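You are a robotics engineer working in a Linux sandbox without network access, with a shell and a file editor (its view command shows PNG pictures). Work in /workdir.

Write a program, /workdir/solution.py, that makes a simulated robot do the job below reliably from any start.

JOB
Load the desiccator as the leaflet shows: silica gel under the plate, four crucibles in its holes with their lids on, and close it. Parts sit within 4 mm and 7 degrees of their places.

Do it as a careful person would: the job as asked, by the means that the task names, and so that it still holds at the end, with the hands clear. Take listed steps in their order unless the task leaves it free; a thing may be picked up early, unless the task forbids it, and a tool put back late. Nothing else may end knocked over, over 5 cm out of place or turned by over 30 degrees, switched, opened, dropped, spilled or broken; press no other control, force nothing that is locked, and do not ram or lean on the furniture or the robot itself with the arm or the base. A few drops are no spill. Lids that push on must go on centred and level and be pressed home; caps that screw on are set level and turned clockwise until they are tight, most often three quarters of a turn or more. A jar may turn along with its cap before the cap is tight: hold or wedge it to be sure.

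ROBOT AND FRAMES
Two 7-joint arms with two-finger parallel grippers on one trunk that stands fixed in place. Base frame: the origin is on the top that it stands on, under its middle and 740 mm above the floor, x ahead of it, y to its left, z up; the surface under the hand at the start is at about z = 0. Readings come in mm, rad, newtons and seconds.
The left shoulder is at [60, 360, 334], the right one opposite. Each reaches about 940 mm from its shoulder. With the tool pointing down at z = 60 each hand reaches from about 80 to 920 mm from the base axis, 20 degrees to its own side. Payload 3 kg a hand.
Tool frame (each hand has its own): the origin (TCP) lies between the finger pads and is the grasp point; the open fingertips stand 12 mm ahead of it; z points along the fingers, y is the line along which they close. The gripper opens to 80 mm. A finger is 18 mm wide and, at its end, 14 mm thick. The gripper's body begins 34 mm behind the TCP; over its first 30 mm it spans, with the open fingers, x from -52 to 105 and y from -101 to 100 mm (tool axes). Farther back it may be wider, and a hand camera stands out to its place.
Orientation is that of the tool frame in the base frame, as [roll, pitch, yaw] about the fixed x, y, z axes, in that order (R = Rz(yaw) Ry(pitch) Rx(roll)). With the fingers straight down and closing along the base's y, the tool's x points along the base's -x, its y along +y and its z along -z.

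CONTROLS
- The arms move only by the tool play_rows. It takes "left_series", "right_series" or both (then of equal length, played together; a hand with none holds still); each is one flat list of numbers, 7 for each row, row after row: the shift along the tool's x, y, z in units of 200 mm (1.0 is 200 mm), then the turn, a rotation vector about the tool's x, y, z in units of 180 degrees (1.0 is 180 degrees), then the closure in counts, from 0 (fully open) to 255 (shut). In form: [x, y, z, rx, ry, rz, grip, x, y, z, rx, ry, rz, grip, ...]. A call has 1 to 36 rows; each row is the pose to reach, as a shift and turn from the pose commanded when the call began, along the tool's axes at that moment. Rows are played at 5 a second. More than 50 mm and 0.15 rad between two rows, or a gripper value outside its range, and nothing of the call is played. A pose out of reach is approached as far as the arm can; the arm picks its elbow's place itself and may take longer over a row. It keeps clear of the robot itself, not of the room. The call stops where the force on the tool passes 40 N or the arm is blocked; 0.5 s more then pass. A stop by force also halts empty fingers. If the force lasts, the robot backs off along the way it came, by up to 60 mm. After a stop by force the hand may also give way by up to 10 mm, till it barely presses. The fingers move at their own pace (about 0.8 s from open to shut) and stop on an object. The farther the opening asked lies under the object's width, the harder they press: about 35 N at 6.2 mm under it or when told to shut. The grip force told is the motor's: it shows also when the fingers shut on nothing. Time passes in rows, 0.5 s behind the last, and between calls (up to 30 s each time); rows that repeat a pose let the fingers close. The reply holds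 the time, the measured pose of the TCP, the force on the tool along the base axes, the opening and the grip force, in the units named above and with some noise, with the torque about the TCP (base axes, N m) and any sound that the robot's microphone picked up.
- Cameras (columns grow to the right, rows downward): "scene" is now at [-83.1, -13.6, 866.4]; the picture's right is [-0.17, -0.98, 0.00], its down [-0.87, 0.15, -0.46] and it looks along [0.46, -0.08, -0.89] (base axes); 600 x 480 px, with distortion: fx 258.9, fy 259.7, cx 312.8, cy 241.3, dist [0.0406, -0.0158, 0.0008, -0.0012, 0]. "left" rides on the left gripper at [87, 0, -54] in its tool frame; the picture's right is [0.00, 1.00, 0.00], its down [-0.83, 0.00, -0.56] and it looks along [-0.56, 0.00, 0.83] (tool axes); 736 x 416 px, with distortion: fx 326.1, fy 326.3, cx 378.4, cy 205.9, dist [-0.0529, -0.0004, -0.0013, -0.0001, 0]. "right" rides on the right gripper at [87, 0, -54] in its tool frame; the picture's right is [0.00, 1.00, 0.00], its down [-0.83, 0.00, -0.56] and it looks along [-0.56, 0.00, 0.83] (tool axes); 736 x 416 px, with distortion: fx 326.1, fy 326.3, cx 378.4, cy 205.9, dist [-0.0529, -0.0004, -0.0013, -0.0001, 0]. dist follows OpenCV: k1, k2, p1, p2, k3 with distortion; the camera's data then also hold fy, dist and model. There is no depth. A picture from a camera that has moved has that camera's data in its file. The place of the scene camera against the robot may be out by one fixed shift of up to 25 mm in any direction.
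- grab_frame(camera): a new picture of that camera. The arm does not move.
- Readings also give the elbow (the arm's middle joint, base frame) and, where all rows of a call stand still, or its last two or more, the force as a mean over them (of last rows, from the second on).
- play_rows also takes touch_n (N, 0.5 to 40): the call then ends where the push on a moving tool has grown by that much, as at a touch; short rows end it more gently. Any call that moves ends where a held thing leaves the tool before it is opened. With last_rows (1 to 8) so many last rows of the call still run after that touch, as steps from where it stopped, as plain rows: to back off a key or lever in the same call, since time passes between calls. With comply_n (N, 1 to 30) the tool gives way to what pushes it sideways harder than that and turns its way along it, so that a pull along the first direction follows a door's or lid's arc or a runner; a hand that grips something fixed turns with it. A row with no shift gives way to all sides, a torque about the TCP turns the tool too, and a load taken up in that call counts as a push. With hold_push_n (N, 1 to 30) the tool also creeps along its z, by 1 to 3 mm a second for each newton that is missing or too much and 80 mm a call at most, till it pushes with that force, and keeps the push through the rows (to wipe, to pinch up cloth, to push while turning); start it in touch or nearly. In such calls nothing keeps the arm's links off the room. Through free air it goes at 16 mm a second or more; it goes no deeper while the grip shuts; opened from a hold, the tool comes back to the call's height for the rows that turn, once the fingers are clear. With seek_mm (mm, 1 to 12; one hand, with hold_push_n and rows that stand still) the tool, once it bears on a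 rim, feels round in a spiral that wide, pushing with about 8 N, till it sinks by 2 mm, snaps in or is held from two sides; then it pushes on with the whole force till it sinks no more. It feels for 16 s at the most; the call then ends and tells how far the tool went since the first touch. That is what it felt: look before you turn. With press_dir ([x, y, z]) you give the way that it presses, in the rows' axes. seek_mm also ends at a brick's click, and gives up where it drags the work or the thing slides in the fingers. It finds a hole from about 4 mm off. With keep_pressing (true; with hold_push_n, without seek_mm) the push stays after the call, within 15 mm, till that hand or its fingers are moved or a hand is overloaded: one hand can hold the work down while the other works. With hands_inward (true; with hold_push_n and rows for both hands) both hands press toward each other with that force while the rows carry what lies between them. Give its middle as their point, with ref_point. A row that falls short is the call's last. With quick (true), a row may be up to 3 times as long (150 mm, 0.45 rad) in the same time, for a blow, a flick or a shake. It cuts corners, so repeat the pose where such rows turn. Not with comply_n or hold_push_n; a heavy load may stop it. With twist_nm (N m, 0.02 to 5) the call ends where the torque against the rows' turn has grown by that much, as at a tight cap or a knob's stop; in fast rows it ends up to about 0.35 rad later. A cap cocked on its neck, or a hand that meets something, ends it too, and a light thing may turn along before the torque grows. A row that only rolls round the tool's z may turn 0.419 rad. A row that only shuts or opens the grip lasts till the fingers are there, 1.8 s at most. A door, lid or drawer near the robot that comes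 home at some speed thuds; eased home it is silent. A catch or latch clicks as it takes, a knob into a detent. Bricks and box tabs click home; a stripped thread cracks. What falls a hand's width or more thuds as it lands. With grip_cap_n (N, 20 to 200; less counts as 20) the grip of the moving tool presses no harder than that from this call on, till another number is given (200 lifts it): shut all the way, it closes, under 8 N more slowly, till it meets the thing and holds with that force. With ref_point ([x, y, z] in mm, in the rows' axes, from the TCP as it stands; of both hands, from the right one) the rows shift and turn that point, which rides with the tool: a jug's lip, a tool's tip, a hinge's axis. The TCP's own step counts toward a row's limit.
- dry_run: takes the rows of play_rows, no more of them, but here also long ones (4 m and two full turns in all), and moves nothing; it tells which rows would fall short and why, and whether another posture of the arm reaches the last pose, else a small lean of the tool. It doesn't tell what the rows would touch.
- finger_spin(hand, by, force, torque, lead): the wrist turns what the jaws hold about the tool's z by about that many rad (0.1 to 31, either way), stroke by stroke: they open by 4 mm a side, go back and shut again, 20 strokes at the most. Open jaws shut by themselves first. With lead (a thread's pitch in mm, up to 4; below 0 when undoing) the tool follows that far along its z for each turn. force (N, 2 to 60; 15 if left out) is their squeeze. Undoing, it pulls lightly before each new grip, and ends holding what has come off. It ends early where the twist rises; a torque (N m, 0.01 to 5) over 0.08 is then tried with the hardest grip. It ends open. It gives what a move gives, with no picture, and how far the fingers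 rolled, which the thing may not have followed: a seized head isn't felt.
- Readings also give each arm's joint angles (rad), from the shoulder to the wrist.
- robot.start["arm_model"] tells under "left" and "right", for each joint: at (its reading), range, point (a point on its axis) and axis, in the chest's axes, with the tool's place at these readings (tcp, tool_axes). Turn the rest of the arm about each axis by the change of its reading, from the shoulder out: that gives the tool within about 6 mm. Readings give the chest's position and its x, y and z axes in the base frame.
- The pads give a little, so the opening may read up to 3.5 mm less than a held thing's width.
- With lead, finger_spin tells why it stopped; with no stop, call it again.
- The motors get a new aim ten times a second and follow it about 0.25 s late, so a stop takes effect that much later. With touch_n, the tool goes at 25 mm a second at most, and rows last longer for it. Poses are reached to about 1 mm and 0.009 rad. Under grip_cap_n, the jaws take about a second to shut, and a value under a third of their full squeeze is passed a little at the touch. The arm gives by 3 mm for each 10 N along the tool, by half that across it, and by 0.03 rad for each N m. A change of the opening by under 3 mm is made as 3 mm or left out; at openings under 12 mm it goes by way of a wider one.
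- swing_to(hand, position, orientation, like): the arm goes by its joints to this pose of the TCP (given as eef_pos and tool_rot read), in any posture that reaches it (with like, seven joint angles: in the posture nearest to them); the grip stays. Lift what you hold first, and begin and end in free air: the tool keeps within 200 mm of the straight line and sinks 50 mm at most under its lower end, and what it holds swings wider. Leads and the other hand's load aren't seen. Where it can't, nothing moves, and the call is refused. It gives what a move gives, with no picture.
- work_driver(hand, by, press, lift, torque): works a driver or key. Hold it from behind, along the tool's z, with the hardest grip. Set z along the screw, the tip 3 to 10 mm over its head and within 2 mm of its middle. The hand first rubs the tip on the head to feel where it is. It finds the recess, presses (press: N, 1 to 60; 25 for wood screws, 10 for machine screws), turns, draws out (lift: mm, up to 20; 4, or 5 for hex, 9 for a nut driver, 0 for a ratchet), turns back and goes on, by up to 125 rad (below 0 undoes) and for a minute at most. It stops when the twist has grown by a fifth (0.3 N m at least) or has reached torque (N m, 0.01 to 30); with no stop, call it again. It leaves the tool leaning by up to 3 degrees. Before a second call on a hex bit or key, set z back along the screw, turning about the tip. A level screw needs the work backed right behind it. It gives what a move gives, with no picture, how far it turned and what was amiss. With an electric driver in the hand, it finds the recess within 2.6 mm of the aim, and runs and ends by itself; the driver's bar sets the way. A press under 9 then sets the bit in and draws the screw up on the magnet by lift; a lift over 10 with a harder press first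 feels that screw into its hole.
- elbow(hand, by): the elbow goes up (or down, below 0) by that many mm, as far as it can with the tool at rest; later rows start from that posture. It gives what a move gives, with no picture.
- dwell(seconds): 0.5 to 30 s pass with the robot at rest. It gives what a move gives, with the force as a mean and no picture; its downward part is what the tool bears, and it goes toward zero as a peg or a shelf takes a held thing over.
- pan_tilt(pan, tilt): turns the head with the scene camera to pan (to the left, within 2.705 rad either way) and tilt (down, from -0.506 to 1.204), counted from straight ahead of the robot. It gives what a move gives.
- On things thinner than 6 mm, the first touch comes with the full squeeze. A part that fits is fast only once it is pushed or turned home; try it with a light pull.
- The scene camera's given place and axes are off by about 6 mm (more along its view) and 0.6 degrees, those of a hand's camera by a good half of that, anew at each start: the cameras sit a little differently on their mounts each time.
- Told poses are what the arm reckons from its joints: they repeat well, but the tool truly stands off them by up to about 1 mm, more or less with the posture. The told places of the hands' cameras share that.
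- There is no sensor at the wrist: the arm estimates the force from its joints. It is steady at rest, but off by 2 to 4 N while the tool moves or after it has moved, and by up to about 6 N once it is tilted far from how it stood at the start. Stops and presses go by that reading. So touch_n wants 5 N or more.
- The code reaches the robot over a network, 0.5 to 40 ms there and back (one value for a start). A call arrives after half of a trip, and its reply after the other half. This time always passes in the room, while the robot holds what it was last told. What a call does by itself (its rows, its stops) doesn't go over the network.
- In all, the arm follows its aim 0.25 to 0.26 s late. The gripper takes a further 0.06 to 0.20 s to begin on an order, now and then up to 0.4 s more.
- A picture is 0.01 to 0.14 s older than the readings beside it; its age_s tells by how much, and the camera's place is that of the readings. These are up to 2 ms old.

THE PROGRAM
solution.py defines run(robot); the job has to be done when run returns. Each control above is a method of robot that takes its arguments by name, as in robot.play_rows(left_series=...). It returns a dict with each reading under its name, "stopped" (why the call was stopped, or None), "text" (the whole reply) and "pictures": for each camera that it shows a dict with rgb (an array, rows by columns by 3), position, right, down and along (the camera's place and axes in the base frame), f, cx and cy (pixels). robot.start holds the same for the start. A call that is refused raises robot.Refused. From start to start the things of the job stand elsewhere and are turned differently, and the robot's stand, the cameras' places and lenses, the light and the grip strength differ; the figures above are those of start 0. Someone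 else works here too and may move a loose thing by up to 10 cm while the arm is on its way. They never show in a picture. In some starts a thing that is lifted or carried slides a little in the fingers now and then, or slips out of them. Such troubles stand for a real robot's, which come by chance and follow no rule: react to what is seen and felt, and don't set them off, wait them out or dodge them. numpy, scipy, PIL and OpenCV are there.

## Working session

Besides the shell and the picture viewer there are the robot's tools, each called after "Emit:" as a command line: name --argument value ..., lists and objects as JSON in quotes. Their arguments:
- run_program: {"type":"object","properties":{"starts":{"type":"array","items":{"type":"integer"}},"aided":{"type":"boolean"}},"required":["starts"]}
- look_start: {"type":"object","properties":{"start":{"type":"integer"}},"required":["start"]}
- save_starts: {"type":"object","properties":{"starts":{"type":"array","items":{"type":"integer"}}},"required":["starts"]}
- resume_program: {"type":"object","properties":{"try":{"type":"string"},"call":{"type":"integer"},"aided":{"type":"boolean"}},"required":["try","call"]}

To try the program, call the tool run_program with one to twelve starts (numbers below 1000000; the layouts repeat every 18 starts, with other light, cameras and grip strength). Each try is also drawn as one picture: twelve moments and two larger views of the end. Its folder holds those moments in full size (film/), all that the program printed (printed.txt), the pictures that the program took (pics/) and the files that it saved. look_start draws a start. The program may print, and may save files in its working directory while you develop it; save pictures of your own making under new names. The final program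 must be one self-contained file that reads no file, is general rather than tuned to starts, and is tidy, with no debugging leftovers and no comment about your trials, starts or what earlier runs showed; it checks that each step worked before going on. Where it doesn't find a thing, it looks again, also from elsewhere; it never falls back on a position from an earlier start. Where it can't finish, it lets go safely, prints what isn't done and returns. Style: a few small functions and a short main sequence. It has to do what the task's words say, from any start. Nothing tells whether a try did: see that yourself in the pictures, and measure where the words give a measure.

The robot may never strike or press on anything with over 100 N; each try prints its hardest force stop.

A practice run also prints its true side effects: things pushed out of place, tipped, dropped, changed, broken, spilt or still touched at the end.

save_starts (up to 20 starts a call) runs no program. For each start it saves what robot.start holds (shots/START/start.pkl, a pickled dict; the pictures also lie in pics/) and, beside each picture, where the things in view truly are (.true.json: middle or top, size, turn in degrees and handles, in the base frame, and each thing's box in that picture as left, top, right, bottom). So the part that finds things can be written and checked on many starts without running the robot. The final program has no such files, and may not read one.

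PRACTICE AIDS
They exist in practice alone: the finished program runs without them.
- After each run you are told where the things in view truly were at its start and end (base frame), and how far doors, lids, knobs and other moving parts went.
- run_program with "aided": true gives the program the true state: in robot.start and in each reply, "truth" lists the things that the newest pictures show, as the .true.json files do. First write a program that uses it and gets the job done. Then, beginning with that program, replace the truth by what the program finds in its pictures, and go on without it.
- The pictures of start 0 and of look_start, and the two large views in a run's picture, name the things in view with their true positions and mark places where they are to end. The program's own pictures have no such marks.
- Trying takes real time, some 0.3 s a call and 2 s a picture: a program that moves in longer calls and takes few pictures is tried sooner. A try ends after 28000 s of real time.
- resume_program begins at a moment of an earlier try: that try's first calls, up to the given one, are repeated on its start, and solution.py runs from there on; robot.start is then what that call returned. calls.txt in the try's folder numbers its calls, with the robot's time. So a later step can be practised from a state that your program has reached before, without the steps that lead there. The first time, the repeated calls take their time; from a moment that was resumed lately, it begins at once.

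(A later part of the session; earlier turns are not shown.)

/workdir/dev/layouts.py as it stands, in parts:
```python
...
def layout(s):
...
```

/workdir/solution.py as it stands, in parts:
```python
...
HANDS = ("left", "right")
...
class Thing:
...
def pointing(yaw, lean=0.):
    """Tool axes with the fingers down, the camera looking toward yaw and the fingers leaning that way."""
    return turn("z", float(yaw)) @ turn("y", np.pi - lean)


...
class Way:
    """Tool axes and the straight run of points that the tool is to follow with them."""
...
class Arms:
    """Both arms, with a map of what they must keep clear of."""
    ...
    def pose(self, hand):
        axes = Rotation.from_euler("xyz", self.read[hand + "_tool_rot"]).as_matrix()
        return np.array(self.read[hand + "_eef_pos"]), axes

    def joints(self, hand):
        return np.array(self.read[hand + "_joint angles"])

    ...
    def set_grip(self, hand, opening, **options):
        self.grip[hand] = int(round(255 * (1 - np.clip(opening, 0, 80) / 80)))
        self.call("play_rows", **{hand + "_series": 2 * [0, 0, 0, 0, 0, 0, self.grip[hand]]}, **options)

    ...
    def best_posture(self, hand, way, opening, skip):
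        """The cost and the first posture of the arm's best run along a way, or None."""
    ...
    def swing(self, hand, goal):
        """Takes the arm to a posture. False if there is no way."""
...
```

```bash
cd /workdir; ls -la . src dev runs; cat src/00_head.py src/10_parts.py src/20_kin.py
```

```text
.:
total 56
drwxr-xr-x  8 agent agent  4096 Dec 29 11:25 .
drwxr-xr-x 22 root  root   4096 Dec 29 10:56 ..
drwxr-xr-x  2 agent agent  4096 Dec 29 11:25 dev
drwxr-xr-x  2 agent agent  4096 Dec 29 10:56 pics
drwxr-xr-x  8 agent agent  4096 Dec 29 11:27 runs
drwxr-xr-x 20 agent agent  4096 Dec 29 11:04 shots
-rw-r--r--  1 agent agent 20646 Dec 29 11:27 solution.py
drwxr-xr-x  2 agent agent  4096 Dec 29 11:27 src
drwxr-xr-x  3 agent agent  4096 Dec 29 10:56 start0

dev:
total 28
drwxr-xr-x 2 agent agent 4096 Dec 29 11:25 .
drwxr-xr-x 8 agent agent 4096 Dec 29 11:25 ..
-rw-r--r-- 1 agent agent 2090 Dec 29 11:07 base0.py
-rw-r--r-- 1 agent agent 1762 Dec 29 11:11 cam.py
-rw-r--r-- 1 agent agent 2857 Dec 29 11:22 kin0.py
-rw-r--r-- 1 agent agent  514 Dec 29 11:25 layouts.py
-rw-r--r-- 1 agent agent  738 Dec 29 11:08 mont.py

runs:
total 32
drwxr-xr-x 8 agent agent 4096 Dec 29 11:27 .
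drwxr-xr-x 8 agent agent 4096 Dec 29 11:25 ..
drwxr-xr-x 3 agent agent 4096 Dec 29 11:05 002_start2
drwxr-xr-x 4 agent agent 4096 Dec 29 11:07 003_start0
drwxr-xr-x 4 agent agent 4096 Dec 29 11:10 004_start0
drwxr-xr-x 4 agent agent 4096 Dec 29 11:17 005_start1
drwxr-xr-x 4 agent agent 4096 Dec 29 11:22 006_start0
drwxr-xr-x 4 agent agent 4096 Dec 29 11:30 007_start0

src:
total 36
drwxr-xr-x 2 agent agent  4096 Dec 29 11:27 .
drwxr-xr-x 8 agent agent  4096 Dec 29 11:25 ..
-rw-r--r-- 1 agent agent   527 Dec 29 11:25 00_head.py
-rw-r--r-- 1 agent agent  1274 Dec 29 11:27 10_parts.py
-rw-r--r-- 1 agent agent  5630 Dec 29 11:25 20_kin.py
-rw-r--r-- 1 agent agent 10585 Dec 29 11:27 30_arms.py
"""Loads a desiccator: gel tin, plate, four crucibles, their lids, and the glass cover.

Lengths are in mm and angles in rad, in the base frame unless said otherwise.
"""
from dataclasses import dataclass, field

import cv2
import numpy as np
from scipy.ndimage import map_coordinates, maximum_filter
from scipy.optimize import least_squares
from scipy.sparse.csgraph import dijkstra
from scipy.spatial.distance import cdist
from scipy.spatial.transform import Rotation

UP = np.array([0., 0., 1.])
HANDS = ("left", "right")


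# ---------------------------------------------------------------- the parts

@dataclass(frozen=True)
class Part:
    radius: float
    height: float
    width: float = 0.   # between the fingers
    hold_z: float = 0.  # where the middle of the pads goes, above its foot
    floor_z: float = 0.  # the lowest that a fingertip may go
    seat_z: float = 0.  # height of its foot in the desiccator


PARTS = {
    "bowl": Part(93, 92),
    "tin": Part(29, 23, width=57.5, hold_z=26.5, floor_z=5, seat_z=6),
    "plate": Part(74, 47, width=17.6, hold_z=39, floor_z=20, seat_z=42),
    "crucible": Part(19.5, 37, width=38.6, hold_z=33, floor_z=10, seat_z=32),
    "lid": Part(22, 24, width=10.9, hold_z=20.5, floor_z=11.5, seat_z=62.7),
    "cover": Part(92, 75, width=33.7, hold_z=67, floor_z=57, seat_z=92),
}
STEPS = ["tin", "plate"] + 4 * ["crucible"] + 4 * ["lid"] + ["cover"]
HOLE_RING, HOLE_RADIUS, PLATE_FACE = 47., 14.6, 6.5
LEAFLET_HALF, LEAFLET_DEPTH, LEAFLET_TOP = 210., 193., np.array([134., 265.])  # the top edge: how far back, how high


@dataclass(eq=False)
class Thing:
    kind: str
    foot: np.ndarray  # the middle of its underside
    axis: np.ndarray = field(default_factory=UP.copy)


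class Stuck(Exception):
    """A step that could not be done."""


# ---------------------------------------------------------------- arm geometry

MIRROR = {"left": np.array([1., -1., 1.]), "right": np.ones(3)}  # the left arm mirrors the right one
SHOULDER = np.array([60., -360., 334.])
UPPER_ARM, FOREARM, WRIST = np.array([[82.5, 0, 316], [-82.5, 0, 384], [-88, 0, 207]])
JOINT_RANGE = np.array([[-2.862, -1.727, -2.862, .105, -2.862, -.575, -3.647],
                        [2.862, 1.727, 2.862, 3.036, 2.862, 2.4, 2.076]])
LINK_BALLS = [np.array(balls, float) for balls in (  # x, y, z, radius in the frame of each joint
    [(0, -15, -110, 58), (0, -45, -55, 58), (0, -72, 0, 58), (0, -20, 0, 58)],
    [(0, 25, 0, 58), (0, 72, 0, 58), (0, 45, 55, 58), (0, 15, 110, 58), (0, 0, 165, 58)],
    [(0, 0, 220, 58), (40, 25, 270, 58), (82, 54, 316, 58)],
    [(0, -54, 0, 58), (-40, -25, 48, 58), (-82, 0, 95, 58)],
    [(0, 0, -235, 58), (0, 20, -185, 55), (0, 65, -130, 38), (0, 85, -70, 38), (0, 78, 0, 54)],
    [(0, 0, 0, 54), (-44, 0, -25, 50), (-88, 0, -36, 48), (-88, 0, 20, 48)],
    [(0, 0, -130, 46), (0, -62, -124, 28), (-38, 0, -76, 25), (92, 0, -62, 19), (55, 0, -80, 14)]
    + [(0, y, -56, 23) for y in range(-81, 82, 27)] + [(0, y, -80, 32) for y in range(-72, 73, 48)])]
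INNER, MIDDLE = 10, 17  # the balls before INNER are the shoulder's; those from MIDDLE on the wrist's and the hand's
FEET = np.array([(0, 0, 52, 80), (40, 0, 26, 110), (0, 0, 32, 110)]  # x, y, radius, top
                + [(x, s * 360, r, top) for s in (1, -1) for x, r, top in ((60, 62, 200), (0, 75, 110), (30, 100, 20))])
MAST = np.array([(-.23 * h, 0, 110 + h, 28) for h in range(0, 720, 40)])


def turn(axis, angle):
    """Rotation matrices about a base axis ("y" or "z") for any array of angles."""
    c, s, o = np.cos(angle), np.sin(angle), np.zeros_like(angle)
    rows = [c, -s, o, s, c, o, o, o, o + 1] if axis == "z" else [c, o, s, o, o + 1, o, -s, o, c]
    return np.stack(rows, -1).reshape(np.shape(angle) + (3, 3))


def pointing(yaw, lean=0.):
    """Tool axes with the fingers down, the camera looking toward yaw and the fingers leaning that way."""
    return turn("z", float(yaw)) @ turn("y", np.pi - lean)


def frames(hand, q):
    """Origin and axes of each joint's frame for the postures q; the last one is the tool."""
    mirror, origin, axes, out = MIRROR[hand], np.broadcast_to(SHOULDER, q.shape[:-1] + (3,)), np.eye(3), []
    for joint, link in enumerate([0 * UP, 0 * UP, UPPER_ARM, FOREARM, 0 * UP, WRIST, 0 * UP]):
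        axes = axes @ turn("zy"[joint % 2], q[..., joint])
        out.append((origin * mirror, mirror[:, None] * axes * mirror))
        origin = origin + axes @ link
    return out


def postures(hand, position, axes, count=90):
    """The postures that give a tool pose, solved in closed form for a fan of last-joint angles."""
    mirror, q7 = MIRROR[hand], np.tile(np.linspace(*JOINT_RANGE[:, 6], count), 4)
    wrist_sign, shoulder_sign = np.repeat([[1, -1, 1, -1], [1, 1, -1, -1]], count, axis=1)
    sixth = (mirror[:, None] * axes * mirror) @ turn("z", -q7)
    reach = position * mirror - SHOULDER - sixth @ WRIST
    a, b = np.linalg.norm([UPPER_ARM, FOREARM], axis=1)
    with np.errstate(invalid="ignore"):
        q4 = np.arccos(UPPER_ARM @ FOREARM / (a * b)) + np.arccos(((reach ** 2).sum(1) - a * a - b * b) / (2 * a * b))
        v, u = turn("y", -q4) @ UPPER_ARM + FOREARM, np.einsum("nji,nj->ni", sixth, reach)
        q6 = np.arctan2(-u[:, 0], u[:, 2]) + wrist_sign * np.arccos(v[:, 2] / np.hypot(u[:, 0], u[:, 2]))
    w = np.einsum("nij,nj->ni", turn("y", q6), u) * np.sign(v[:, :1])
    q5 = -np.arctan2(w[:, 1], w[:, 0])
    third = sixth @ turn("y", -q6) @ turn("z", -q5) @ turn("y", -q4)
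    side = third * shoulder_sign[:, None, None]
    q = np.c_[np.arctan2(side[:, 1, 2], side[:, 0, 2]), shoulder_sign * np.arccos(third[:, 2, 2].clip(-1, 1)),
              np.arctan2(side[:, 2, 1], -side[:, 2, 0]), q4, q5, (q6 + 2) % (2 * np.pi) - 2, q7]
    return q[joint_room(q) > .04]


def joint_room(q):
    return np.minimum(q - JOINT_RANGE[0], JOINT_RANGE[1] - q).min(-1)


def arm_balls(hand, q, extra=()):
    """Centres and radii of the balls that fill the arm, and of extra ones that ride on the tool."""
    links = [balls * [*MIRROR[hand], 1] for balls in LINK_BALLS]
    links[-1] = np.vstack([links[-1], *extra])
    centres = [origin[..., None, :] + balls[:, :3] @ np.swapaxes(axes, -1, -2)
               for (origin, axes), balls in zip(frames(hand, q), links)]
    return np.concatenate(centres, -2), np.concatenate(links)[:, 3]


def finger_balls(opening):
    return np.array([(0, s * (opening / 2 + out), z, r) for s in (1, -1) for out, z, r in ((7, 2, 10), (14, -22, 13))])


def post_gaps(points, posts):
    """Distance of each point from the nearest of some upright cylinders."""
    aside = cdist(points[:, :2], posts[:, :2]) - posts[:, 2]
    above = points[:, 2:] - posts[:, 3]
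    return np.where((aside > 0) & (above > 0), np.hypot(aside, above), np.maximum(aside, above)).min(1)


def self_gaps(centres, radii, other_arm):
    """For each posture, the least distance of the arm from itself, the robot's fixed parts and the other arm."""
    points, shape = centres.reshape(-1, 3), centres.shape[:2]
    fixed = np.vstack([MAST, other_arm])
    gaps = (cdist(points, fixed[:, :3]) - fixed[:, 3]).min(1).reshape(shape) - radii
    feet = post_gaps(points, FEET).reshape(shape) - radii
    own = np.linalg.norm(centres[:, MIDDLE:, None] - centres[:, None, :INNER], axis=-1)
    own -= radii[MIDDLE:, None] + radii[:INNER]
    return np.minimum.reduce([gaps.min(1), feet[:, INNER:].min(1), own.min((1, 2))])
```

```bash
cd /workdir; cat src/30_arms.py; tail -60 solution.py; cat dev/layouts.py dev/cam.py
```

```text
# ---------------------------------------------------------------- moving among the things

CRUISE = 120.  # height above the bench at which a hand and its load travel
YAWS = np.radians(np.arange(-180, 180, 15))


@dataclass(eq=False)
class Way:
    """Tool axes and the straight run of points that the tool is to follow with them."""
    axes: np.ndarray
    points: np.ndarray
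    cost: float = 0.
    note: object = None


class Arms:
    """Both arms, with a map of what they must keep clear of."""

    def __init__(self, robot):
        self.robot, self.read = robot, dict(robot.start)
        self.things, self.leaflet, self.rest = [], None, {}
        self.grip = dict.fromkeys(HANDS, 0)
        self.load, self.level = np.empty((0, 4)), None  # balls round the held thing, and its axis, in the tool frame
        self.active = None
        self.random = np.random.default_rng(0)

    def call(self, control, **arguments):
        reply = getattr(self.robot, control)(**arguments)
        self.read.update(reply)
        return reply

    def pose(self, hand):
        axes = Rotation.from_euler("xyz", self.read[hand + "_tool_rot"]).as_matrix()
        return np.array(self.read[hand + "_eef_pos"]), axes

    def joints(self, hand):
        return np.array(self.read[hand + "_joint angles"])

    def rows(self, hand, points, axes, step):
        """The rows that lead from the present pose through the points, in steps of at most that length."""
        here, now = self.pose(hand)
        swing = Rotation.from_matrix(now.T @ axes).as_rotvec()
        path = [here]
        for point in np.reshape(points, (-1, 3)):
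            count = int(max(np.linalg.norm(point - path[-1]) / step, np.linalg.norm(swing) / .1)) + 1
            path += list(np.linspace(path[-1], point, count + 1)[1:])
        shares = np.linspace(0, 1, len(path))[1:, None]
        rows = np.c_[(path[1:] - here) @ now / 200, shares * swing / np.pi, np.full(len(shares), self.grip[hand])]
        return {hand + "_series": rows.ravel().tolist()}

    def move(self, hand, points, axes, step=25., **options):
        """A straight move. True if it was not stopped."""
        return not self.call("play_rows", **self.rows(hand, points, axes, step), **options)["stopped"]

    def set_grip(self, hand, opening, **options):
        self.grip[hand] = int(round(255 * (1 - np.clip(opening, 0, 80) / 80)))
        self.call("play_rows", **{hand + "_series": 2 * [0, 0, 0, 0, 0, 0, self.grip[hand]]}, **options)

    def room_gaps(self, points, skip=()):
        """Distance of each point from the things on the bench, the leaflet, and the shelf and wall behind it."""
        posts = [(*t.foot[:2], PARTS[t.kind].radius, t.foot[2] + PARTS[t.kind].height)
                 for t in self.things if t not in skip]
        gaps = np.minimum(points[:, 0] + 350, 850 - abs(points[:, 1]))
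        if posts:
            gaps = np.minimum(gaps, post_gaps(points, np.array(posts)))
        if self.leaflet is not None:
            back, along, up = ((points - [*self.leaflet[:2], 0]) @ turn("z", self.leaflet[2])).T
            face = (up * LEAFLET_TOP[0] - back * LEAFLET_TOP[1]) / np.hypot(*LEAFLET_TOP)
            tent = np.maximum.reduce([face, abs(along) - LEAFLET_HALF, back - LEAFLET_DEPTH, up - LEAFLET_TOP[1]]) - 5
            shelf = np.maximum(LEAFLET_DEPTH + 30 - back, up - 220)
            gaps = np.minimum.reduce([gaps, tent, shelf, LEAFLET_DEPTH + 130 - back])
        return gaps

    def gaps(self, hand, q, opening, skip=(), floor=None):
        """The clearance of each posture. Without a floor, the fingers and their load may come down to the bench."""
        other = HANDS[hand == "left"]
        other_arm = arm_balls(other, self.rest.get(other, self.joints(other)), [finger_balls(80)])
        extra = np.vstack([finger_balls(opening), self.load if hand == self.active else self.load[:0]])
        centres, radii = arm_balls(hand, q, [extra])
        room = self.room_gaps(centres[:, INNER:].reshape(-1, 3), skip).reshape(len(q), -1) - radii[INNER:]
        low = centres[..., 2] - radii
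        low = low[:, :-len(extra)] + 10 if floor is None else low - floor
        return np.minimum.reduce([self_gaps(centres, radii, np.column_stack(other_arm)), room.min(1), low.min(1)])

    def best_posture(self, hand, way, opening, skip):
        """The cost and the first posture of the arm's best run along a way, or None."""
        chain = postures(hand, way.points[0], way.axes)[:, None]
        for point in way.points[1:]:
            q = postures(hand, point, way.axes)
            if not len(q) or not len(chain):
                return None
            apart = cdist(chain[:, -1], q)
            chain = np.concatenate([chain, q[apart.argmin(1), None]], 1)[apart.min(1) < .55]
        chain = chain[frames(hand, chain)[3][0][..., 2].min(1) > 380]
        if not len(chain):
            return None
        gap = self.gaps(hand, chain.reshape(-1, 7), opening, skip).reshape(len(chain), -1).min(1)
        first = chain[:, 0]
        cost = (way.cost + np.maximum(40 - gap, 0) ** 2 / 100 + 30 * np.maximum(.35 - joint_room(chain).min(1), 0) ** 2
                + abs(first) @ [0, 0, .3, 0, .4, 0, 0] + .15 * np.linalg.norm(first - self.joints(hand), axis=1))
        cost[gap < 6] = np.inf
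        return (cost.min() + .6 * (hand != self.active), first[cost.argmin()]) if cost.min() < np.inf else None

    def ranked(self, hands, ways, opening, skip):
        """Yields hand, way and posture, the cheapest first; costly ways are worked out only when their turn comes."""
        waiting, ready = sorted(ways, key=lambda way: -way.cost), []
        while waiting or ready:
            if ready and (not waiting or ready[-1][0] <= waiting[-1].cost + 1):
                yield ready.pop()[1:]
                continue
            way = waiting.pop()
            found = [(hand, self.best_posture(hand, way, opening, skip)) for hand in hands]
            ready += [(best[0], hand, way, best[1]) for hand, best in found if best]
            ready.sort(key=lambda entry: -entry[0])

    def route(self, hand, goal, tilt):
        """Postures that lead to the goal by straight joint moves, clear of everything and with the load upright."""
        start, opening = self.joints(hand), self.read[hand + "_grip_width"]
        ends = np.array([start, goal])
        centres, radii = arm_balls(hand, ends, [finger_balls(opening), self.load])
        margin = min(25., self.gaps(hand, ends, opening, floor=-np.inf).min() - 4)
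        floor = min(CRUISE, (centres[..., 2] - radii).min()) - 15 - margin

        def clear(q):
            upright = True if self.level is None else (frames(hand, q)[-1][1] @ self.level)[:, 2] > np.cos(tilt)
            return upright & (self.gaps(hand, q, opening, floor=floor) > margin)

        def passable(a, b):
            return clear(np.linspace(a, b, int(abs(a - b).max() / .04) + 3)[1:-1]).all()

        if passable(start, goal):
            return [goal]
        nodes = []
        for _ in range(100):
            near, axes = frames(hand, ends[self.random.integers(2)])[-1]
            point = near * [.8, .8, 0] + [80, 0, 0] + self.random.uniform([-150, -150, 150], [150, 150, 420])
            q = postures(hand, point, turn("z", self.random.uniform(-np.pi, np.pi)) @ axes, 40)
            nodes += list(self.random.permutation(q)[:3])
        nodes = np.vstack([ends, np.array(nodes)[clear(np.array(nodes))]])
        lengths, checked = cdist(nodes, nodes) + .4, set()
        for _ in range(250):
            previous = dijkstra(lengths, indices=1, return_predecessors=True)[1]
            if previous[0] < 0:
                break
            path = [0]
            while path[-1] != 1:
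                path.append(previous[path[-1]])
            for a, b in zip(path, path[1:]):
                if (a, b) not in checked and not passable(nodes[a], nodes[b]):
                    lengths[a, b] = lengths[b, a] = np.inf
                    break
                checked.add((a, b))
            else:
                return list(nodes[path[1:]])
        return None

    def swing(self, hand, goal):
        """Takes the arm to a posture. False if there is no way."""
        path = self.route(hand, goal, .2) or (self.level is not None and self.route(hand, goal, .6))
        for node in path or []:
            start = self.joints(hand)
            for q in np.linspace(start, node, int(abs(node - start).max() / 1.3) + 2)[1:]:
                position, axes = frames(hand, q)[-1]
                try:
                    reply = self.call("swing_to", hand=hand, position=position.tolist(), like=q.tolist(),
                                      orientation=Rotation.from_matrix(axes).as_euler("xyz").tolist())
                except self.robot.Refused:
                    return False
                if reply["stopped"]:
                    return False
        return bool(path)

    def park(self):
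        if self.active and not self.swing(self.active, self.rest[self.active]):
            raise Stuck(f"the {self.active} arm finds no way to its rest")
        self.active = None

    def reach(self, hands, ways, opening, skip=()):
        """Brings a hand to the first point of the best way that it can follow. Gives the hand and the way."""
        for _, (hand, way, q) in zip(range(12), self.ranked(hands, ways, opening, skip)):
            if hand != self.active:
                self.park()
                self.active = hand
            if self.swing(hand, q):
                if "fall short" not in self.robot.dry_run(**self.rows(hand, way.points, way.axes, 45))["text"]:
                    return hand, way
        raise Stuck("no arm gets there")


def grasp_point(part, axes):
    """Where the TCP goes, from the foot of an upright part, so that the pads lie on its axis."""
    reach_down = 9 * (abs(axes[2, 0]) + abs(axes[2, 2]))
    return max(part.hold_z, part.floor_z + reach_down) * UP - 3 * axes[:, 2]


def approach(point, axes, rise):
    """Three points on the tool's axis that end at the given one."""
    return point + np.outer([1, .5, 0], axes[:, 2] * rise / axes[2, 2])


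def grasp_ways(thing):
    ways = []
    for lean, lean_cost in ((0, 0), (15, 6), (-15, 6), (-30, 6), (-45, 7), (27, 8)):
        for yaw in YAWS:
            axes = pointing(yaw, np.radians(lean))
            point = thing.foot + grasp_point(PARTS[thing.kind], axes)
            ways += [Way(axes, approach(point, axes, rise * -axes[2, 2]), lean_cost + cost, lean)
                     for rise, cost in ((CRUISE, 0), (60, 2))]
    return ways


    """Where the TCP goes, from the foot of an upright part, so that the pads lie on its axis."""
    reach_down = 9 * (abs(axes[2, 0]) + abs(axes[2, 2]))
    return max(part.hold_z, part.floor_z + reach_down) * UP - 3 * axes[:, 2]


def approach(point, axes, rise):
    """Three points on the tool's axis that end at the given one."""
    return point + np.outer([1, .5, 0], axes[:, 2] * rise / axes[2, 2])


def grasp_ways(thing):
    ways = []
    for lean, lean_cost in ((0, 0), (15, 6), (-15, 6), (-30, 6), (-45, 7), (27, 8)):
        for yaw in YAWS:
            axes = pointing(yaw, np.radians(lean))
            point = thing.foot + grasp_point(PARTS[thing.kind], axes)
            ways += [Way(axes, approach(point, axes, rise * -axes[2, 2]), lean_cost + cost, lean)
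                     for rise, cost in ((CRUISE, 0), (60, 2))]
    return ways


import time
def run(robot):
    np.set_printoptions(precision=2, suppress=True, linewidth=170)
    A = Arms(robot)
    KIND={'glass desiccator':'bowl','silica gel tin':'tin','porcelain plate':'plate','crucible':'crucible','crucible lid':'lid','desiccator lid':'cover'}
    for t in robot.start['truth']:
        if t['name'] in KIND: A.things.append(Thing(KIND[t['name']], np.array([*t['centre'][:2], 0.])))
        if t['name'] == 'leaflet':
            a = np.radians(t['yaw'] + 90); A.leaflet = np.r_[np.array(t['centre'][:2]) - 96.5 * np.array([np.cos(a), np.sin(a)]), a]
    call = A.call; stats = []
    def logged(c, **k):
        try: r = call(c, **k)
        except robot.Refused as e:
            print('      refused', str(e)[:80], 'gap here %.0f' % A.gaps(k['hand'], np.array([k['like']]), 40)[0]); raise
        if c == 'swing_to': stats.append(abs(A.joints(k['hand']) - k['like']).max())
        if r['stopped']: print('      STOP', r['stopped'])
        return r
    A.call = logged
    rest = np.array([.7, -.15, -1.6, 2.1, -.1, 1.1, 0])
    for h in HANDS:
        A.set_grip(h, 32)
        print('rest', A.swing(h, rest), A.joints(h), A.pose(h)[0])
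    A.rest = dict.fromkeys(HANDS, rest)
    for kind, pt in [('lid', (98, -243)), ('lid', (85, -210)), ('lid', (216, -335)), ('lid', (208, -356)), ('lid', (162, -274)), ('lid', (204, -535)), ('crucible', (78, 60)), ('crucible', (115, 27)), ('crucible', (176, 218)), ('crucible', (194, 274))]:
        th = Thing(kind, np.array([*pt, 0.])); skip = [t for t in A.things if t.kind in ('lid', 'crucible')]
        op = PARTS[kind].width + 22; t0 = time.time(); seen = set(); n = 0
        for hand, way, q in A.ranked(HANDS, grasp_ways(th), op, skip):
            if (hand, way.note) in seen: continue
            seen.add((hand, way.note)); n += 1
            if n > 4: break
            t1 = time.time()
            if hand != A.active: A.park(); A.active = hand
            ok = A.swing(hand, q)
            qs = [q]
            for p in way.points[1:]:
                Q = postures(hand, p, way.axes); qs.append(Q[np.linalg.norm(Q - qs[-1], axis=1).argmin()])
            txt = robot.dry_run(**A.rows(hand, way.points, way.axes, 45))['text'] if ok else 'NO SWING'
            print(pt, hand, 'lean', way.note, 'yaw %.0f' % np.degrees(np.arctan2(-way.axes[0, 1], way.axes[1, 1])), 'c', way.cost, 'gaps', A.gaps(hand, np.array(qs), op, skip).round(), 'jm %.2f' % joint_room(np.array(qs)).min(), 'plan %.1f' % (t1 - t0), txt.replace('hand would fall short', '')[:110]); t0 = time.time()
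    print('like err', np.sort(stats)[::-1][:20], len(stats), np.median(stats))
import json, numpy as np
KIND={'glass desiccator':'bowl','silica gel tin':'tin','porcelain plate':'plate','crucible':'crucible','crucible lid':'lid','desiccator lid':'cover','leaflet':'leaflet'}
def layout(s):
    out=[]
    for c in ['scene','left','right']:
        for t in json.load(open(f'/workdir/shots/{s}/pics/000_{c}.true.json'))['things']:
            if t['name'] in KIND:
                e=(KIND[t['name']],tuple(t['centre'][:2]),t['yaw'])
                if e not in out: out.append(e)
    return out
import numpy as np, cv2, json
from PIL import Image
class Cam:
    def __init__(s, d, rgb=None):
        s.p=np.array(d['position'],float); R=np.array([d['right'],d['down'],d['along']],float).T
        u,_,vt=np.linalg.svd(R); s.R=u@vt
        s.K=np.array([[d['f'],0,d['cx']],[0,d['fy'],d['cy']],[0,0,1.]]); s.dist=np.array(d['dist'],float)
        s.rgb=d.get('rgb') if rgb is None else rgb
    def proj(s,P):
        c=(np.asarray(P,float)-s.p)@s.R; x=c[...,0]/c[...,2]; y=c[...,1]/c[...,2]
        k1,k2,p1,p2,k3=s.dist; r=x*x+y*y; g=1+k1*r+k2*r*r+k3*r**3
        return np.stack([s.K[0,0]*(x*g+2*p1*x*y+p2*(r+2*x*x))+s.K[0,2], s.K[1,1]*(y*g+p1*(r+2*y*y)+2*p2*x*y)+s.K[1,2]],-1)
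    def ray(s,uv):
        n=cv2.undistortPoints(np.asarray(uv,float).reshape(-1,1,2),s.K,s.dist).reshape(-1,2)
        return np.c_[n,np.ones(len(n))]@s.R.T
    def at(s,uv,z):
        d=s.ray(uv); return s.p+d*((z-s.p[2])/d[:,2])[:,None]
def load(f):
    return Cam(json.load(open(f[:-4]+'.json')), np.array(Image.open(f).convert('RGB')))
def tri(obs):
    A=np.zeros((3,3)); b=np.zeros(3)
    for c,uv in obs:
        d=c.ray(uv)[0]; d/=np.linalg.norm(d); M=np.eye(3)-np.outer(d,d); A+=M; b+=M@c.p
    return np.linalg.solve(A,b)
def circ(c,r,z,n=90):
    a=np.linspace(0,2*np.pi,n,endpoint=False); return np.c_[c[0]+r*np.cos(a),c[1]+r*np.sin(a),np.full(n,z)]
def draw(cam, curves, scale=2, crop=None):
    im=cv2.resize(cam.rgb,None,fx=scale,fy=scale,interpolation=cv2.INTER_CUBIC)
    for P,col in curves:
        ok=((P-cam.p)@cam.R)[:,2]>10
        for u in cam.proj(P[ok]):
            if abs(u).max()<3000: cv2.circle(im,tuple(int(v) for v in np.round((u+.5)*scale-.5)),1,col,-1)
    if crop: im=im[crop[1]*scale:crop[3]*scale,crop[0]*scale:crop[2]*scale]
    return im
```

```bash
cd /workdir; cat runs/007_start0/printed.txt | cut -c1-230; python3 -c "
import sys; sys.path.insert(0,'dev')
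from layouts import layout
for s in range(18):
    print(s, ' '.join('%s(%d,%d)'%(k[:2] if k!='cover' else 'CV',*p) for k,p,y in layout(s)))
"
```

```text
rest True [ 0.68 -0.15 -1.58  2.1  -0.1   1.09  0.  ] [380.7 783.4 311.6]
rest True [ 0.69 -0.15 -1.59  2.1  -0.11  1.1   0.  ] [ 381.  -783.9  311.6]
(98, -243) left lean 15 yaw -135 c 6 gaps [53. 35. 22.] jm 0.84 plan 1.9 left : row 3, 4, 5 (row 3: the arm would meet the robot's body; short by 14.0 mm and 0.0 rad; no clear posture
(98, -243) left lean 27 yaw -120 c 8 gaps [48. 37. 28.] jm 0.50 plan 0.0 left : row 5 (row 5: the arm would meet the robot's body; short by 19.0 mm and 0.0 rad; no clear posture reach
(98, -243) left lean -45 yaw 60 c 7 gaps [47. 39. 23.] jm 0.68 plan 0.2 left : row 5 (row 5: the arm would meet the robot's body; short by 21.0 mm and 0.0 rad; no clear posture reach
(98, -243) right lean -45 yaw 60 c 7 gaps [47. 39. 23.] jm 0.11 plan 0.0 right : row 5 (row 5: the arm would meet the robot's body; short by 20.0 mm and 0.0 rad; no clear posture reac
(85, -210) left lean 15 yaw -135 c 6 gaps [55. 53. 42.] jm 0.71 plan 0.8 every row is in reach
(85, -210) left lean -30 yaw 30 c 6 gaps [80. 54. 37.] jm 0.77 plan 0.0 every row is in reach
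(85, -210) left lean -45 yaw 45 c 7 gaps [47. 41. 38.] jm 0.39 plan 0.1 every row is in reach
(85, -210) left lean 0 yaw -90 c 0 gaps [13. 13. 28.] jm 0.89 plan 0.1 left : row 3, 4, 5 (row 3: the arm would meet the robot's body; short by 25.0 mm and 0.0 rad; no clear posture
(216, -335) left lean 0 yaw -135 c 0 gaps [26. 30. 22.] jm 0.74 plan 0.3 every row is in reach
(216, -335) left lean -15 yaw -30 c 6 gaps [42. 33. 22.] jm 0.60 plan 1.1 left : row 4, 5 (row 4: the arm would meet the robot's body; short by 21.0 mm and 0.0 rad; no clear posture re
(216, -335) left lean 15 yaw 135 c 6 gaps [19. 14. 12.] jm 0.59 plan 0.4 left : row 5 (row 5: the arm would meet the robot's body; short by 24.0 mm and 0.0 rad; no clear posture reach
(216, -335) right lean -15 yaw -30 c 8 gaps [39. 33. 22.] jm 0.13 plan 0.0 right : row 2, 3 (row 2: the arm would meet the robot's body; short by 23.0 mm and 0.0 rad; no clear posture r
      refused it found no way there; nothing moved gap here 12
(208, -356) left lean 0 yaw -135 c 0 gaps [12. 12. 17.] jm 0.63 plan 1.3 NO SWING
(208, -356) left lean 15 yaw -135 c 6 gaps [47. 37. 20.] jm 0.77 plan 0.3 left : row 5 (row 5: the arm would meet the robot's body; short by 12.0 mm and 0.0 rad; no clear posture reach
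(208, -356) left lean -15 yaw 45 c 6 gaps [28. 33. 20.] jm 0.06 plan 0.0 left : row 4, 5 (row 4: the arm would meet the robot's body; short by 24.0 mm and 0.0 rad; no clear posture re
(208, -356) left lean -30 yaw 30 c 6 gaps [55. 29. 14.] jm 0.76 plan 0.0 left : row 5 (row 5: the arm would meet the robot's body; short by 21.0 mm and 0.0 rad; no clear posture reach
(162, -274) left lean 0 yaw -105 c 0 gaps [20. 16. 16.] jm 0.97 plan 0.3 left : row 2, 3, 4, 5 (row 2: the arm would meet the robot's body; short by 5.0 mm and 0.0 rad; no clear postu
(162, -274) left lean 15 yaw -105 c 6 gaps [62. 46. 33.] jm 0.78 plan 0.4 left : row 4, 5 (row 4: the arm would meet the robot's body; short by 25.0 mm and 0.0 rad; no clear posture re
(162, -274) left lean -30 yaw 90 c 6 gaps [35. 35. 28.] jm 0.34 plan 0.2 left : row 4, 5 (row 4: the arm would meet the robot's body; short by 11.0 mm and 0.0 rad; no clear posture re
(162, -274) left lean 27 yaw -105 c 8 gaps [60. 44. 31.] jm 0.50 plan 0.7 every row is in reach
(204, -535) right lean 0 yaw 90 c 2 gaps [87. 95. 67.] jm 0.15 plan 0.1 every row is in reach
(204, -535) right lean -30 yaw -45 c 6 gaps [95. 61. 43.] jm 0.29 plan 0.2 every row is in reach
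(204, -535) right lean -45 yaw -0 c 7 gaps [62. 48. 38.] jm 0.28 plan 0.1 every row is in reach
(204, -535) right lean 15 yaw 15 c 6 gaps [49. 52. 52.] jm 0.07 plan 0.5 every row is in reach
(78, 60) right lean -45 yaw 30 c 7 gaps [103.  70.  26.] jm 0.78 plan 2.0 every row is in reach
(78, 60) right lean 27 yaw -120 c 8 gaps [70. 57. 23.] jm 0.71 plan 0.5 every row is in reach
      refused it found no way there; nothing moved gap here -4
(78, 60) left lean -45 yaw 45 c 7 gaps [69. 79. 24.] jm 0.18 plan 0.0 NO SWING
(78, 60) right lean -30 yaw 15 c 6 gaps [82. 47. 15.] jm 0.56 plan 0.0 every row is in reach
(115, 27) right lean -45 yaw 45 c 7 gaps [111.  79.  31.] jm 0.81 plan 1.1 every row is in reach
(115, 27) left lean -45 yaw -15 c 7 gaps [46. 55. 31.] jm 0.52 plan 0.0 every row is in reach
(115, 27) left lean 27 yaw -180 c 8 gaps [84. 67. 32.] jm 0.30 plan 1.0 every row is in reach
(115, 27) right lean 27 yaw -135 c 8 gaps [96. 64. 32.] jm 0.59 plan 0.0 every row is in reach
(176, 218) right lean 0 yaw 165 c 0 gaps [61. 59. 59.] jm 0.96 plan 0.0 every row is in reach
(176, 218) right lean -30 yaw 15 c 6 gaps [101.  75.  51.] jm 0.98 plan 0.4 every row is in reach
(176, 218) right lean -15 yaw 15 c 6 gaps [64. 52. 40.] jm 1.07 plan 0.2 right : row 5 (row 5: the arm would meet the robot's body; short by 24.0 mm and 0.0 rad; no clear posture reac
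(176, 218) right lean 15 yaw 165 c 6 gaps [92. 75. 63.] jm 0.97 plan 0.1 every row is in reach
(194, 274) right lean 0 yaw 165 c 0 gaps [38. 37. 37.] jm 0.98 plan 0.0 every row is in reach
(194, 274) right lean -30 yaw 30 c 6 gaps [66. 51. 34.] jm 0.76 plan 0.3 right : row 5 (row 5: the arm would meet the robot's body; short by 21.0 mm and 0.0 rad; no clear posture reac
(194, 274) right lean -15 yaw 15 c 6 gaps [57. 41. 42.] jm 0.93 plan 0.2 every row is in reach
(194, 274) right lean 15 yaw 165 c 6 gaps [88. 71. 57.] jm 0.94 plan 0.1 every row is in reach
like err [0.29 0.23 0.22 0.13 0.12 0.11 0.1  0.1  0.1  0.09 0.09 0.09 0.08 0.08 0.08 0.08 0.07 0.07 0.07 0.07] 110 0.020999999999999963
0 bo(354,-130) ti(500,-183) pl(409,69) cr(465,332) li(98,-243) cr(182,-22) li(181,-153) cr(696,93) li(417,-547) cr(390,217) CV(401,-343) le(694,-199)
1 bo(367,-38) ti(150,70) pl(463,192) cr(188,157) li(178,-99) cr(272,312) li(304,-482) cr(481,349) li(198,-270) cr(459,417) li(322,-263) CV(455,-265) le(695,-118)
2 bo(496,-159) ti(484,73) pl(258,101) cr(213,-77) li(674,-97) cr(123,130) li(803,170) cr(125,-206) li(777,-197) cr(96,-107) li(811,-44) CV(653,81) le(412,353)
3 bo(309,-156) ti(219,127) pl(355,56) cr(296,198) li(340,-557) cr(465,272) li(216,-335) cr(336,281) li(88,-196) cr(78,60) CV(405,-365) le(628,-182)
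4 bo(350,-130) ti(510,-137) pl(460,85) cr(361,233) li(173,-216) cr(185,29) li(232,-337) cr(194,-81) cr(636,210) li(389,-551) CV(421,-378) le(692,-165)
5 bo(349,-54) ti(177,140) pl(407,196) cr(206,232) li(521,47) cr(283,132) li(136,6) cr(628,264) li(419,-397) cr(219,306) li(126,-190) CV(455,-265) le(690,-95)
6 bo(350,-130) ti(514,-108) pl(432,133) cr(215,-81) cr(649,167) cr(377,327) li(293,-290) cr(209,157) li(217,-275) CV(436,-451) le(683,-142)
7 bo(414,-58) ti(525,215) pl(327,187) cr(166,167) li(205,5) cr(331,441) li(488,-424) cr(186,234) li(211,-213) cr(435,384) li(276,-331) CV(426,-263) le(704,-33)
8 bo(251,-141) ti(182,46) pl(449,113) cr(398,-16) li(521,-129) cr(611,198) li(423,-145) cr(223,174) li(269,-374) cr(313,256) li(175,-294) CV(441,-363) le(684,-88)
9 bo(410,-65) ti(92,-98) pl(435,136) cr(115,27) li(206,-116) cr(448,280) li(258,-416) cr(330,289) li(393,-505) cr(119,118) li(82,-182) CV(409,-353) le(674,-26)
10 bo(341,-103) ti(197,65) pl(396,129) cr(522,141) li(128,-173) cr(140,184) li(204,-301) cr(257,322) li(324,-561) cr(369,300) CV(382,-362) le(633,-199)
11 bo(345,-96) ti(100,142) pl(429,123) cr(543,-52) li(168,-150) cr(361,258) li(283,-314) cr(524,310) li(237,-509) cr(264,74) li(208,-356) CV(455,-322) le(702,-81)
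12 bo(346,-177) ti(162,-122) pl(488,23) cr(213,18) cr(337,-26) li(471,-592) cr(165,214) li(315,-482) cr(579,146) li(226,-321) CV(457,-385) le(713,-124)
13 bo(390,-39) ti(352,331) pl(468,185) cr(268,209) li(372,-455) cr(92,92) li(256,-210) cr(472,328) li(183,-22) cr(369,436) li(162,-274) CV(419,-253) le(706,69)
14 bo(370,-154) ti(141,63) pl(468,117) cr(505,322) cr(203,-39) li(190,-136) cr(230,142) li(158,-230) cr(262,39) li(257,-511) CV(410,-406) le(697,-116)
15 bo(285,-141) ti(101,-50) pl(379,54) cr(251,135) li(125,-148) cr(600,167) li(303,-547) cr(338,281) li(216,-335) cr(132,120) CV(391,-375) le(644,-144)
16 bo(333,-101) ti(117,-51) pl(527,242) cr(557,-152) li(299,45) cr(176,218) li(143,-225) cr(414,59) li(186,-146) cr(330,188) li(509,-547) CV(448,-331) le(706,-202)
17 bo(358,-78) ti(148,134) pl(500,209) cr(350,434) li(85,-210) cr(315,353) li(525,-55) cr(194,274) li(135,-119) cr(588,379) li(348,-467) CV(555,-445) le(706,26)
```

View /workdir/start0/pics/000_scene.png

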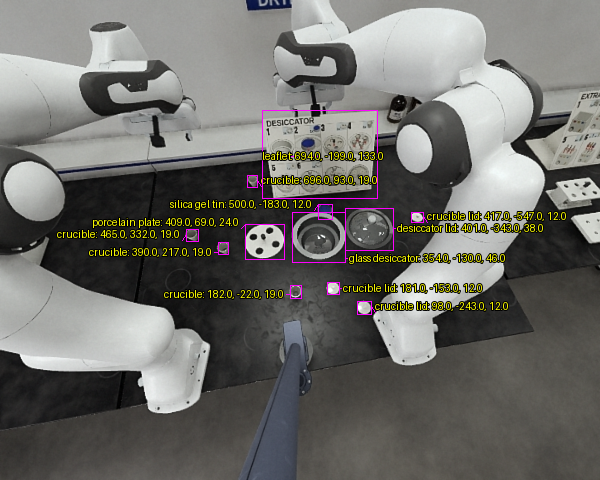

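```bash
cd /workdir; cat > dev/probe_body.py <<'EOF'


import time, pickle, re
def run(robot):
    np.set_printoptions(precision=2, suppress=True, linewidth=170)
    A = Arms(robot)
    KIND={'glass desiccator':'bowl','silica gel tin':'tin','porcelain plate':'plate','crucible':'crucible','crucible lid':'lid','desiccator lid':'cover'}
    for t in robot.start['truth']:
        if t['name'] in KIND: A.things.append(Thing(KIND[t['name']], np.array([*t['centre'][:2], 0.])))
        if t['name'] == 'leaflet':
            a = np.radians(t['yaw'] + 90); A.leaflet = np.r_[np.array(t['centre'][:2]) - 96.5 * np.array([np.cos(a), np.sin(a)]), a]
    rest = np.array([.7, -.15, -1.6, 2.1, -.1, 1.1, 0])
    for h in HANDS:
        A.set_grip(h, 32); A.swing(h, rest)
    A.rest = dict.fromkeys(HANDS, rest); A.active = 'left'
    log = []; rng = np.random.default_rng(1); t0 = time.time()
    F = np.array([60, -360., 0])
    for lean in (0, -30, -50, 20):
        for yaw in range(-180, 180, 30):
            axes = pointing(np.radians(yaw), np.radians(lean))
            P0 = np.array([290, -170, 150.])
            way = Way(axes, np.array([P0, [270, -190, 100], [250, -210, 50]]))
            best = A.best_posture('left', way, 32, A.things)
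            if not best or not A.swing('left', best[1]): print('skip', lean, yaw); continue
            here, now = A.pose('left')
            for phi in (-15, 5, 25, 45, 65, 85):
                z = rng.choice([22, 22, 35, 70])
                d = np.array([np.cos(np.radians(phi)), np.sin(np.radians(phi)), 0])
                pts = [F + 250 * d + [0, 0, 150]] + [F + r * d + [0, 0, z] for r in np.arange(250, 70, -5.2)]
                pts = np.array(pts)[:36]
                sw = Rotation.from_matrix(now.T @ axes).as_rotvec() / np.pi
                rows = np.c_[(pts - here) @ now / 200, np.tile(sw, (len(pts), 1)), np.full(len(pts), A.grip['left'])]
                txt = robot.dry_run(left_series=rows.ravel().tolist())['text']
                log.append(dict(lean=lean, yaw=yaw, phi=phi, pts=pts, axes=axes, q=A.joints('left'), qr=A.joints('right'), txt=txt))
    pickle.dump(log, open('log.pkl', 'wb'))
    print(len(log), time.time() - t0)
    for l in log[:4]: print(l['txt'])
EOF
cat src/00*.py src/10*.py src/20*.py src/30*.py dev/probe_body.py > solution.py
```

```text
(no output)
```

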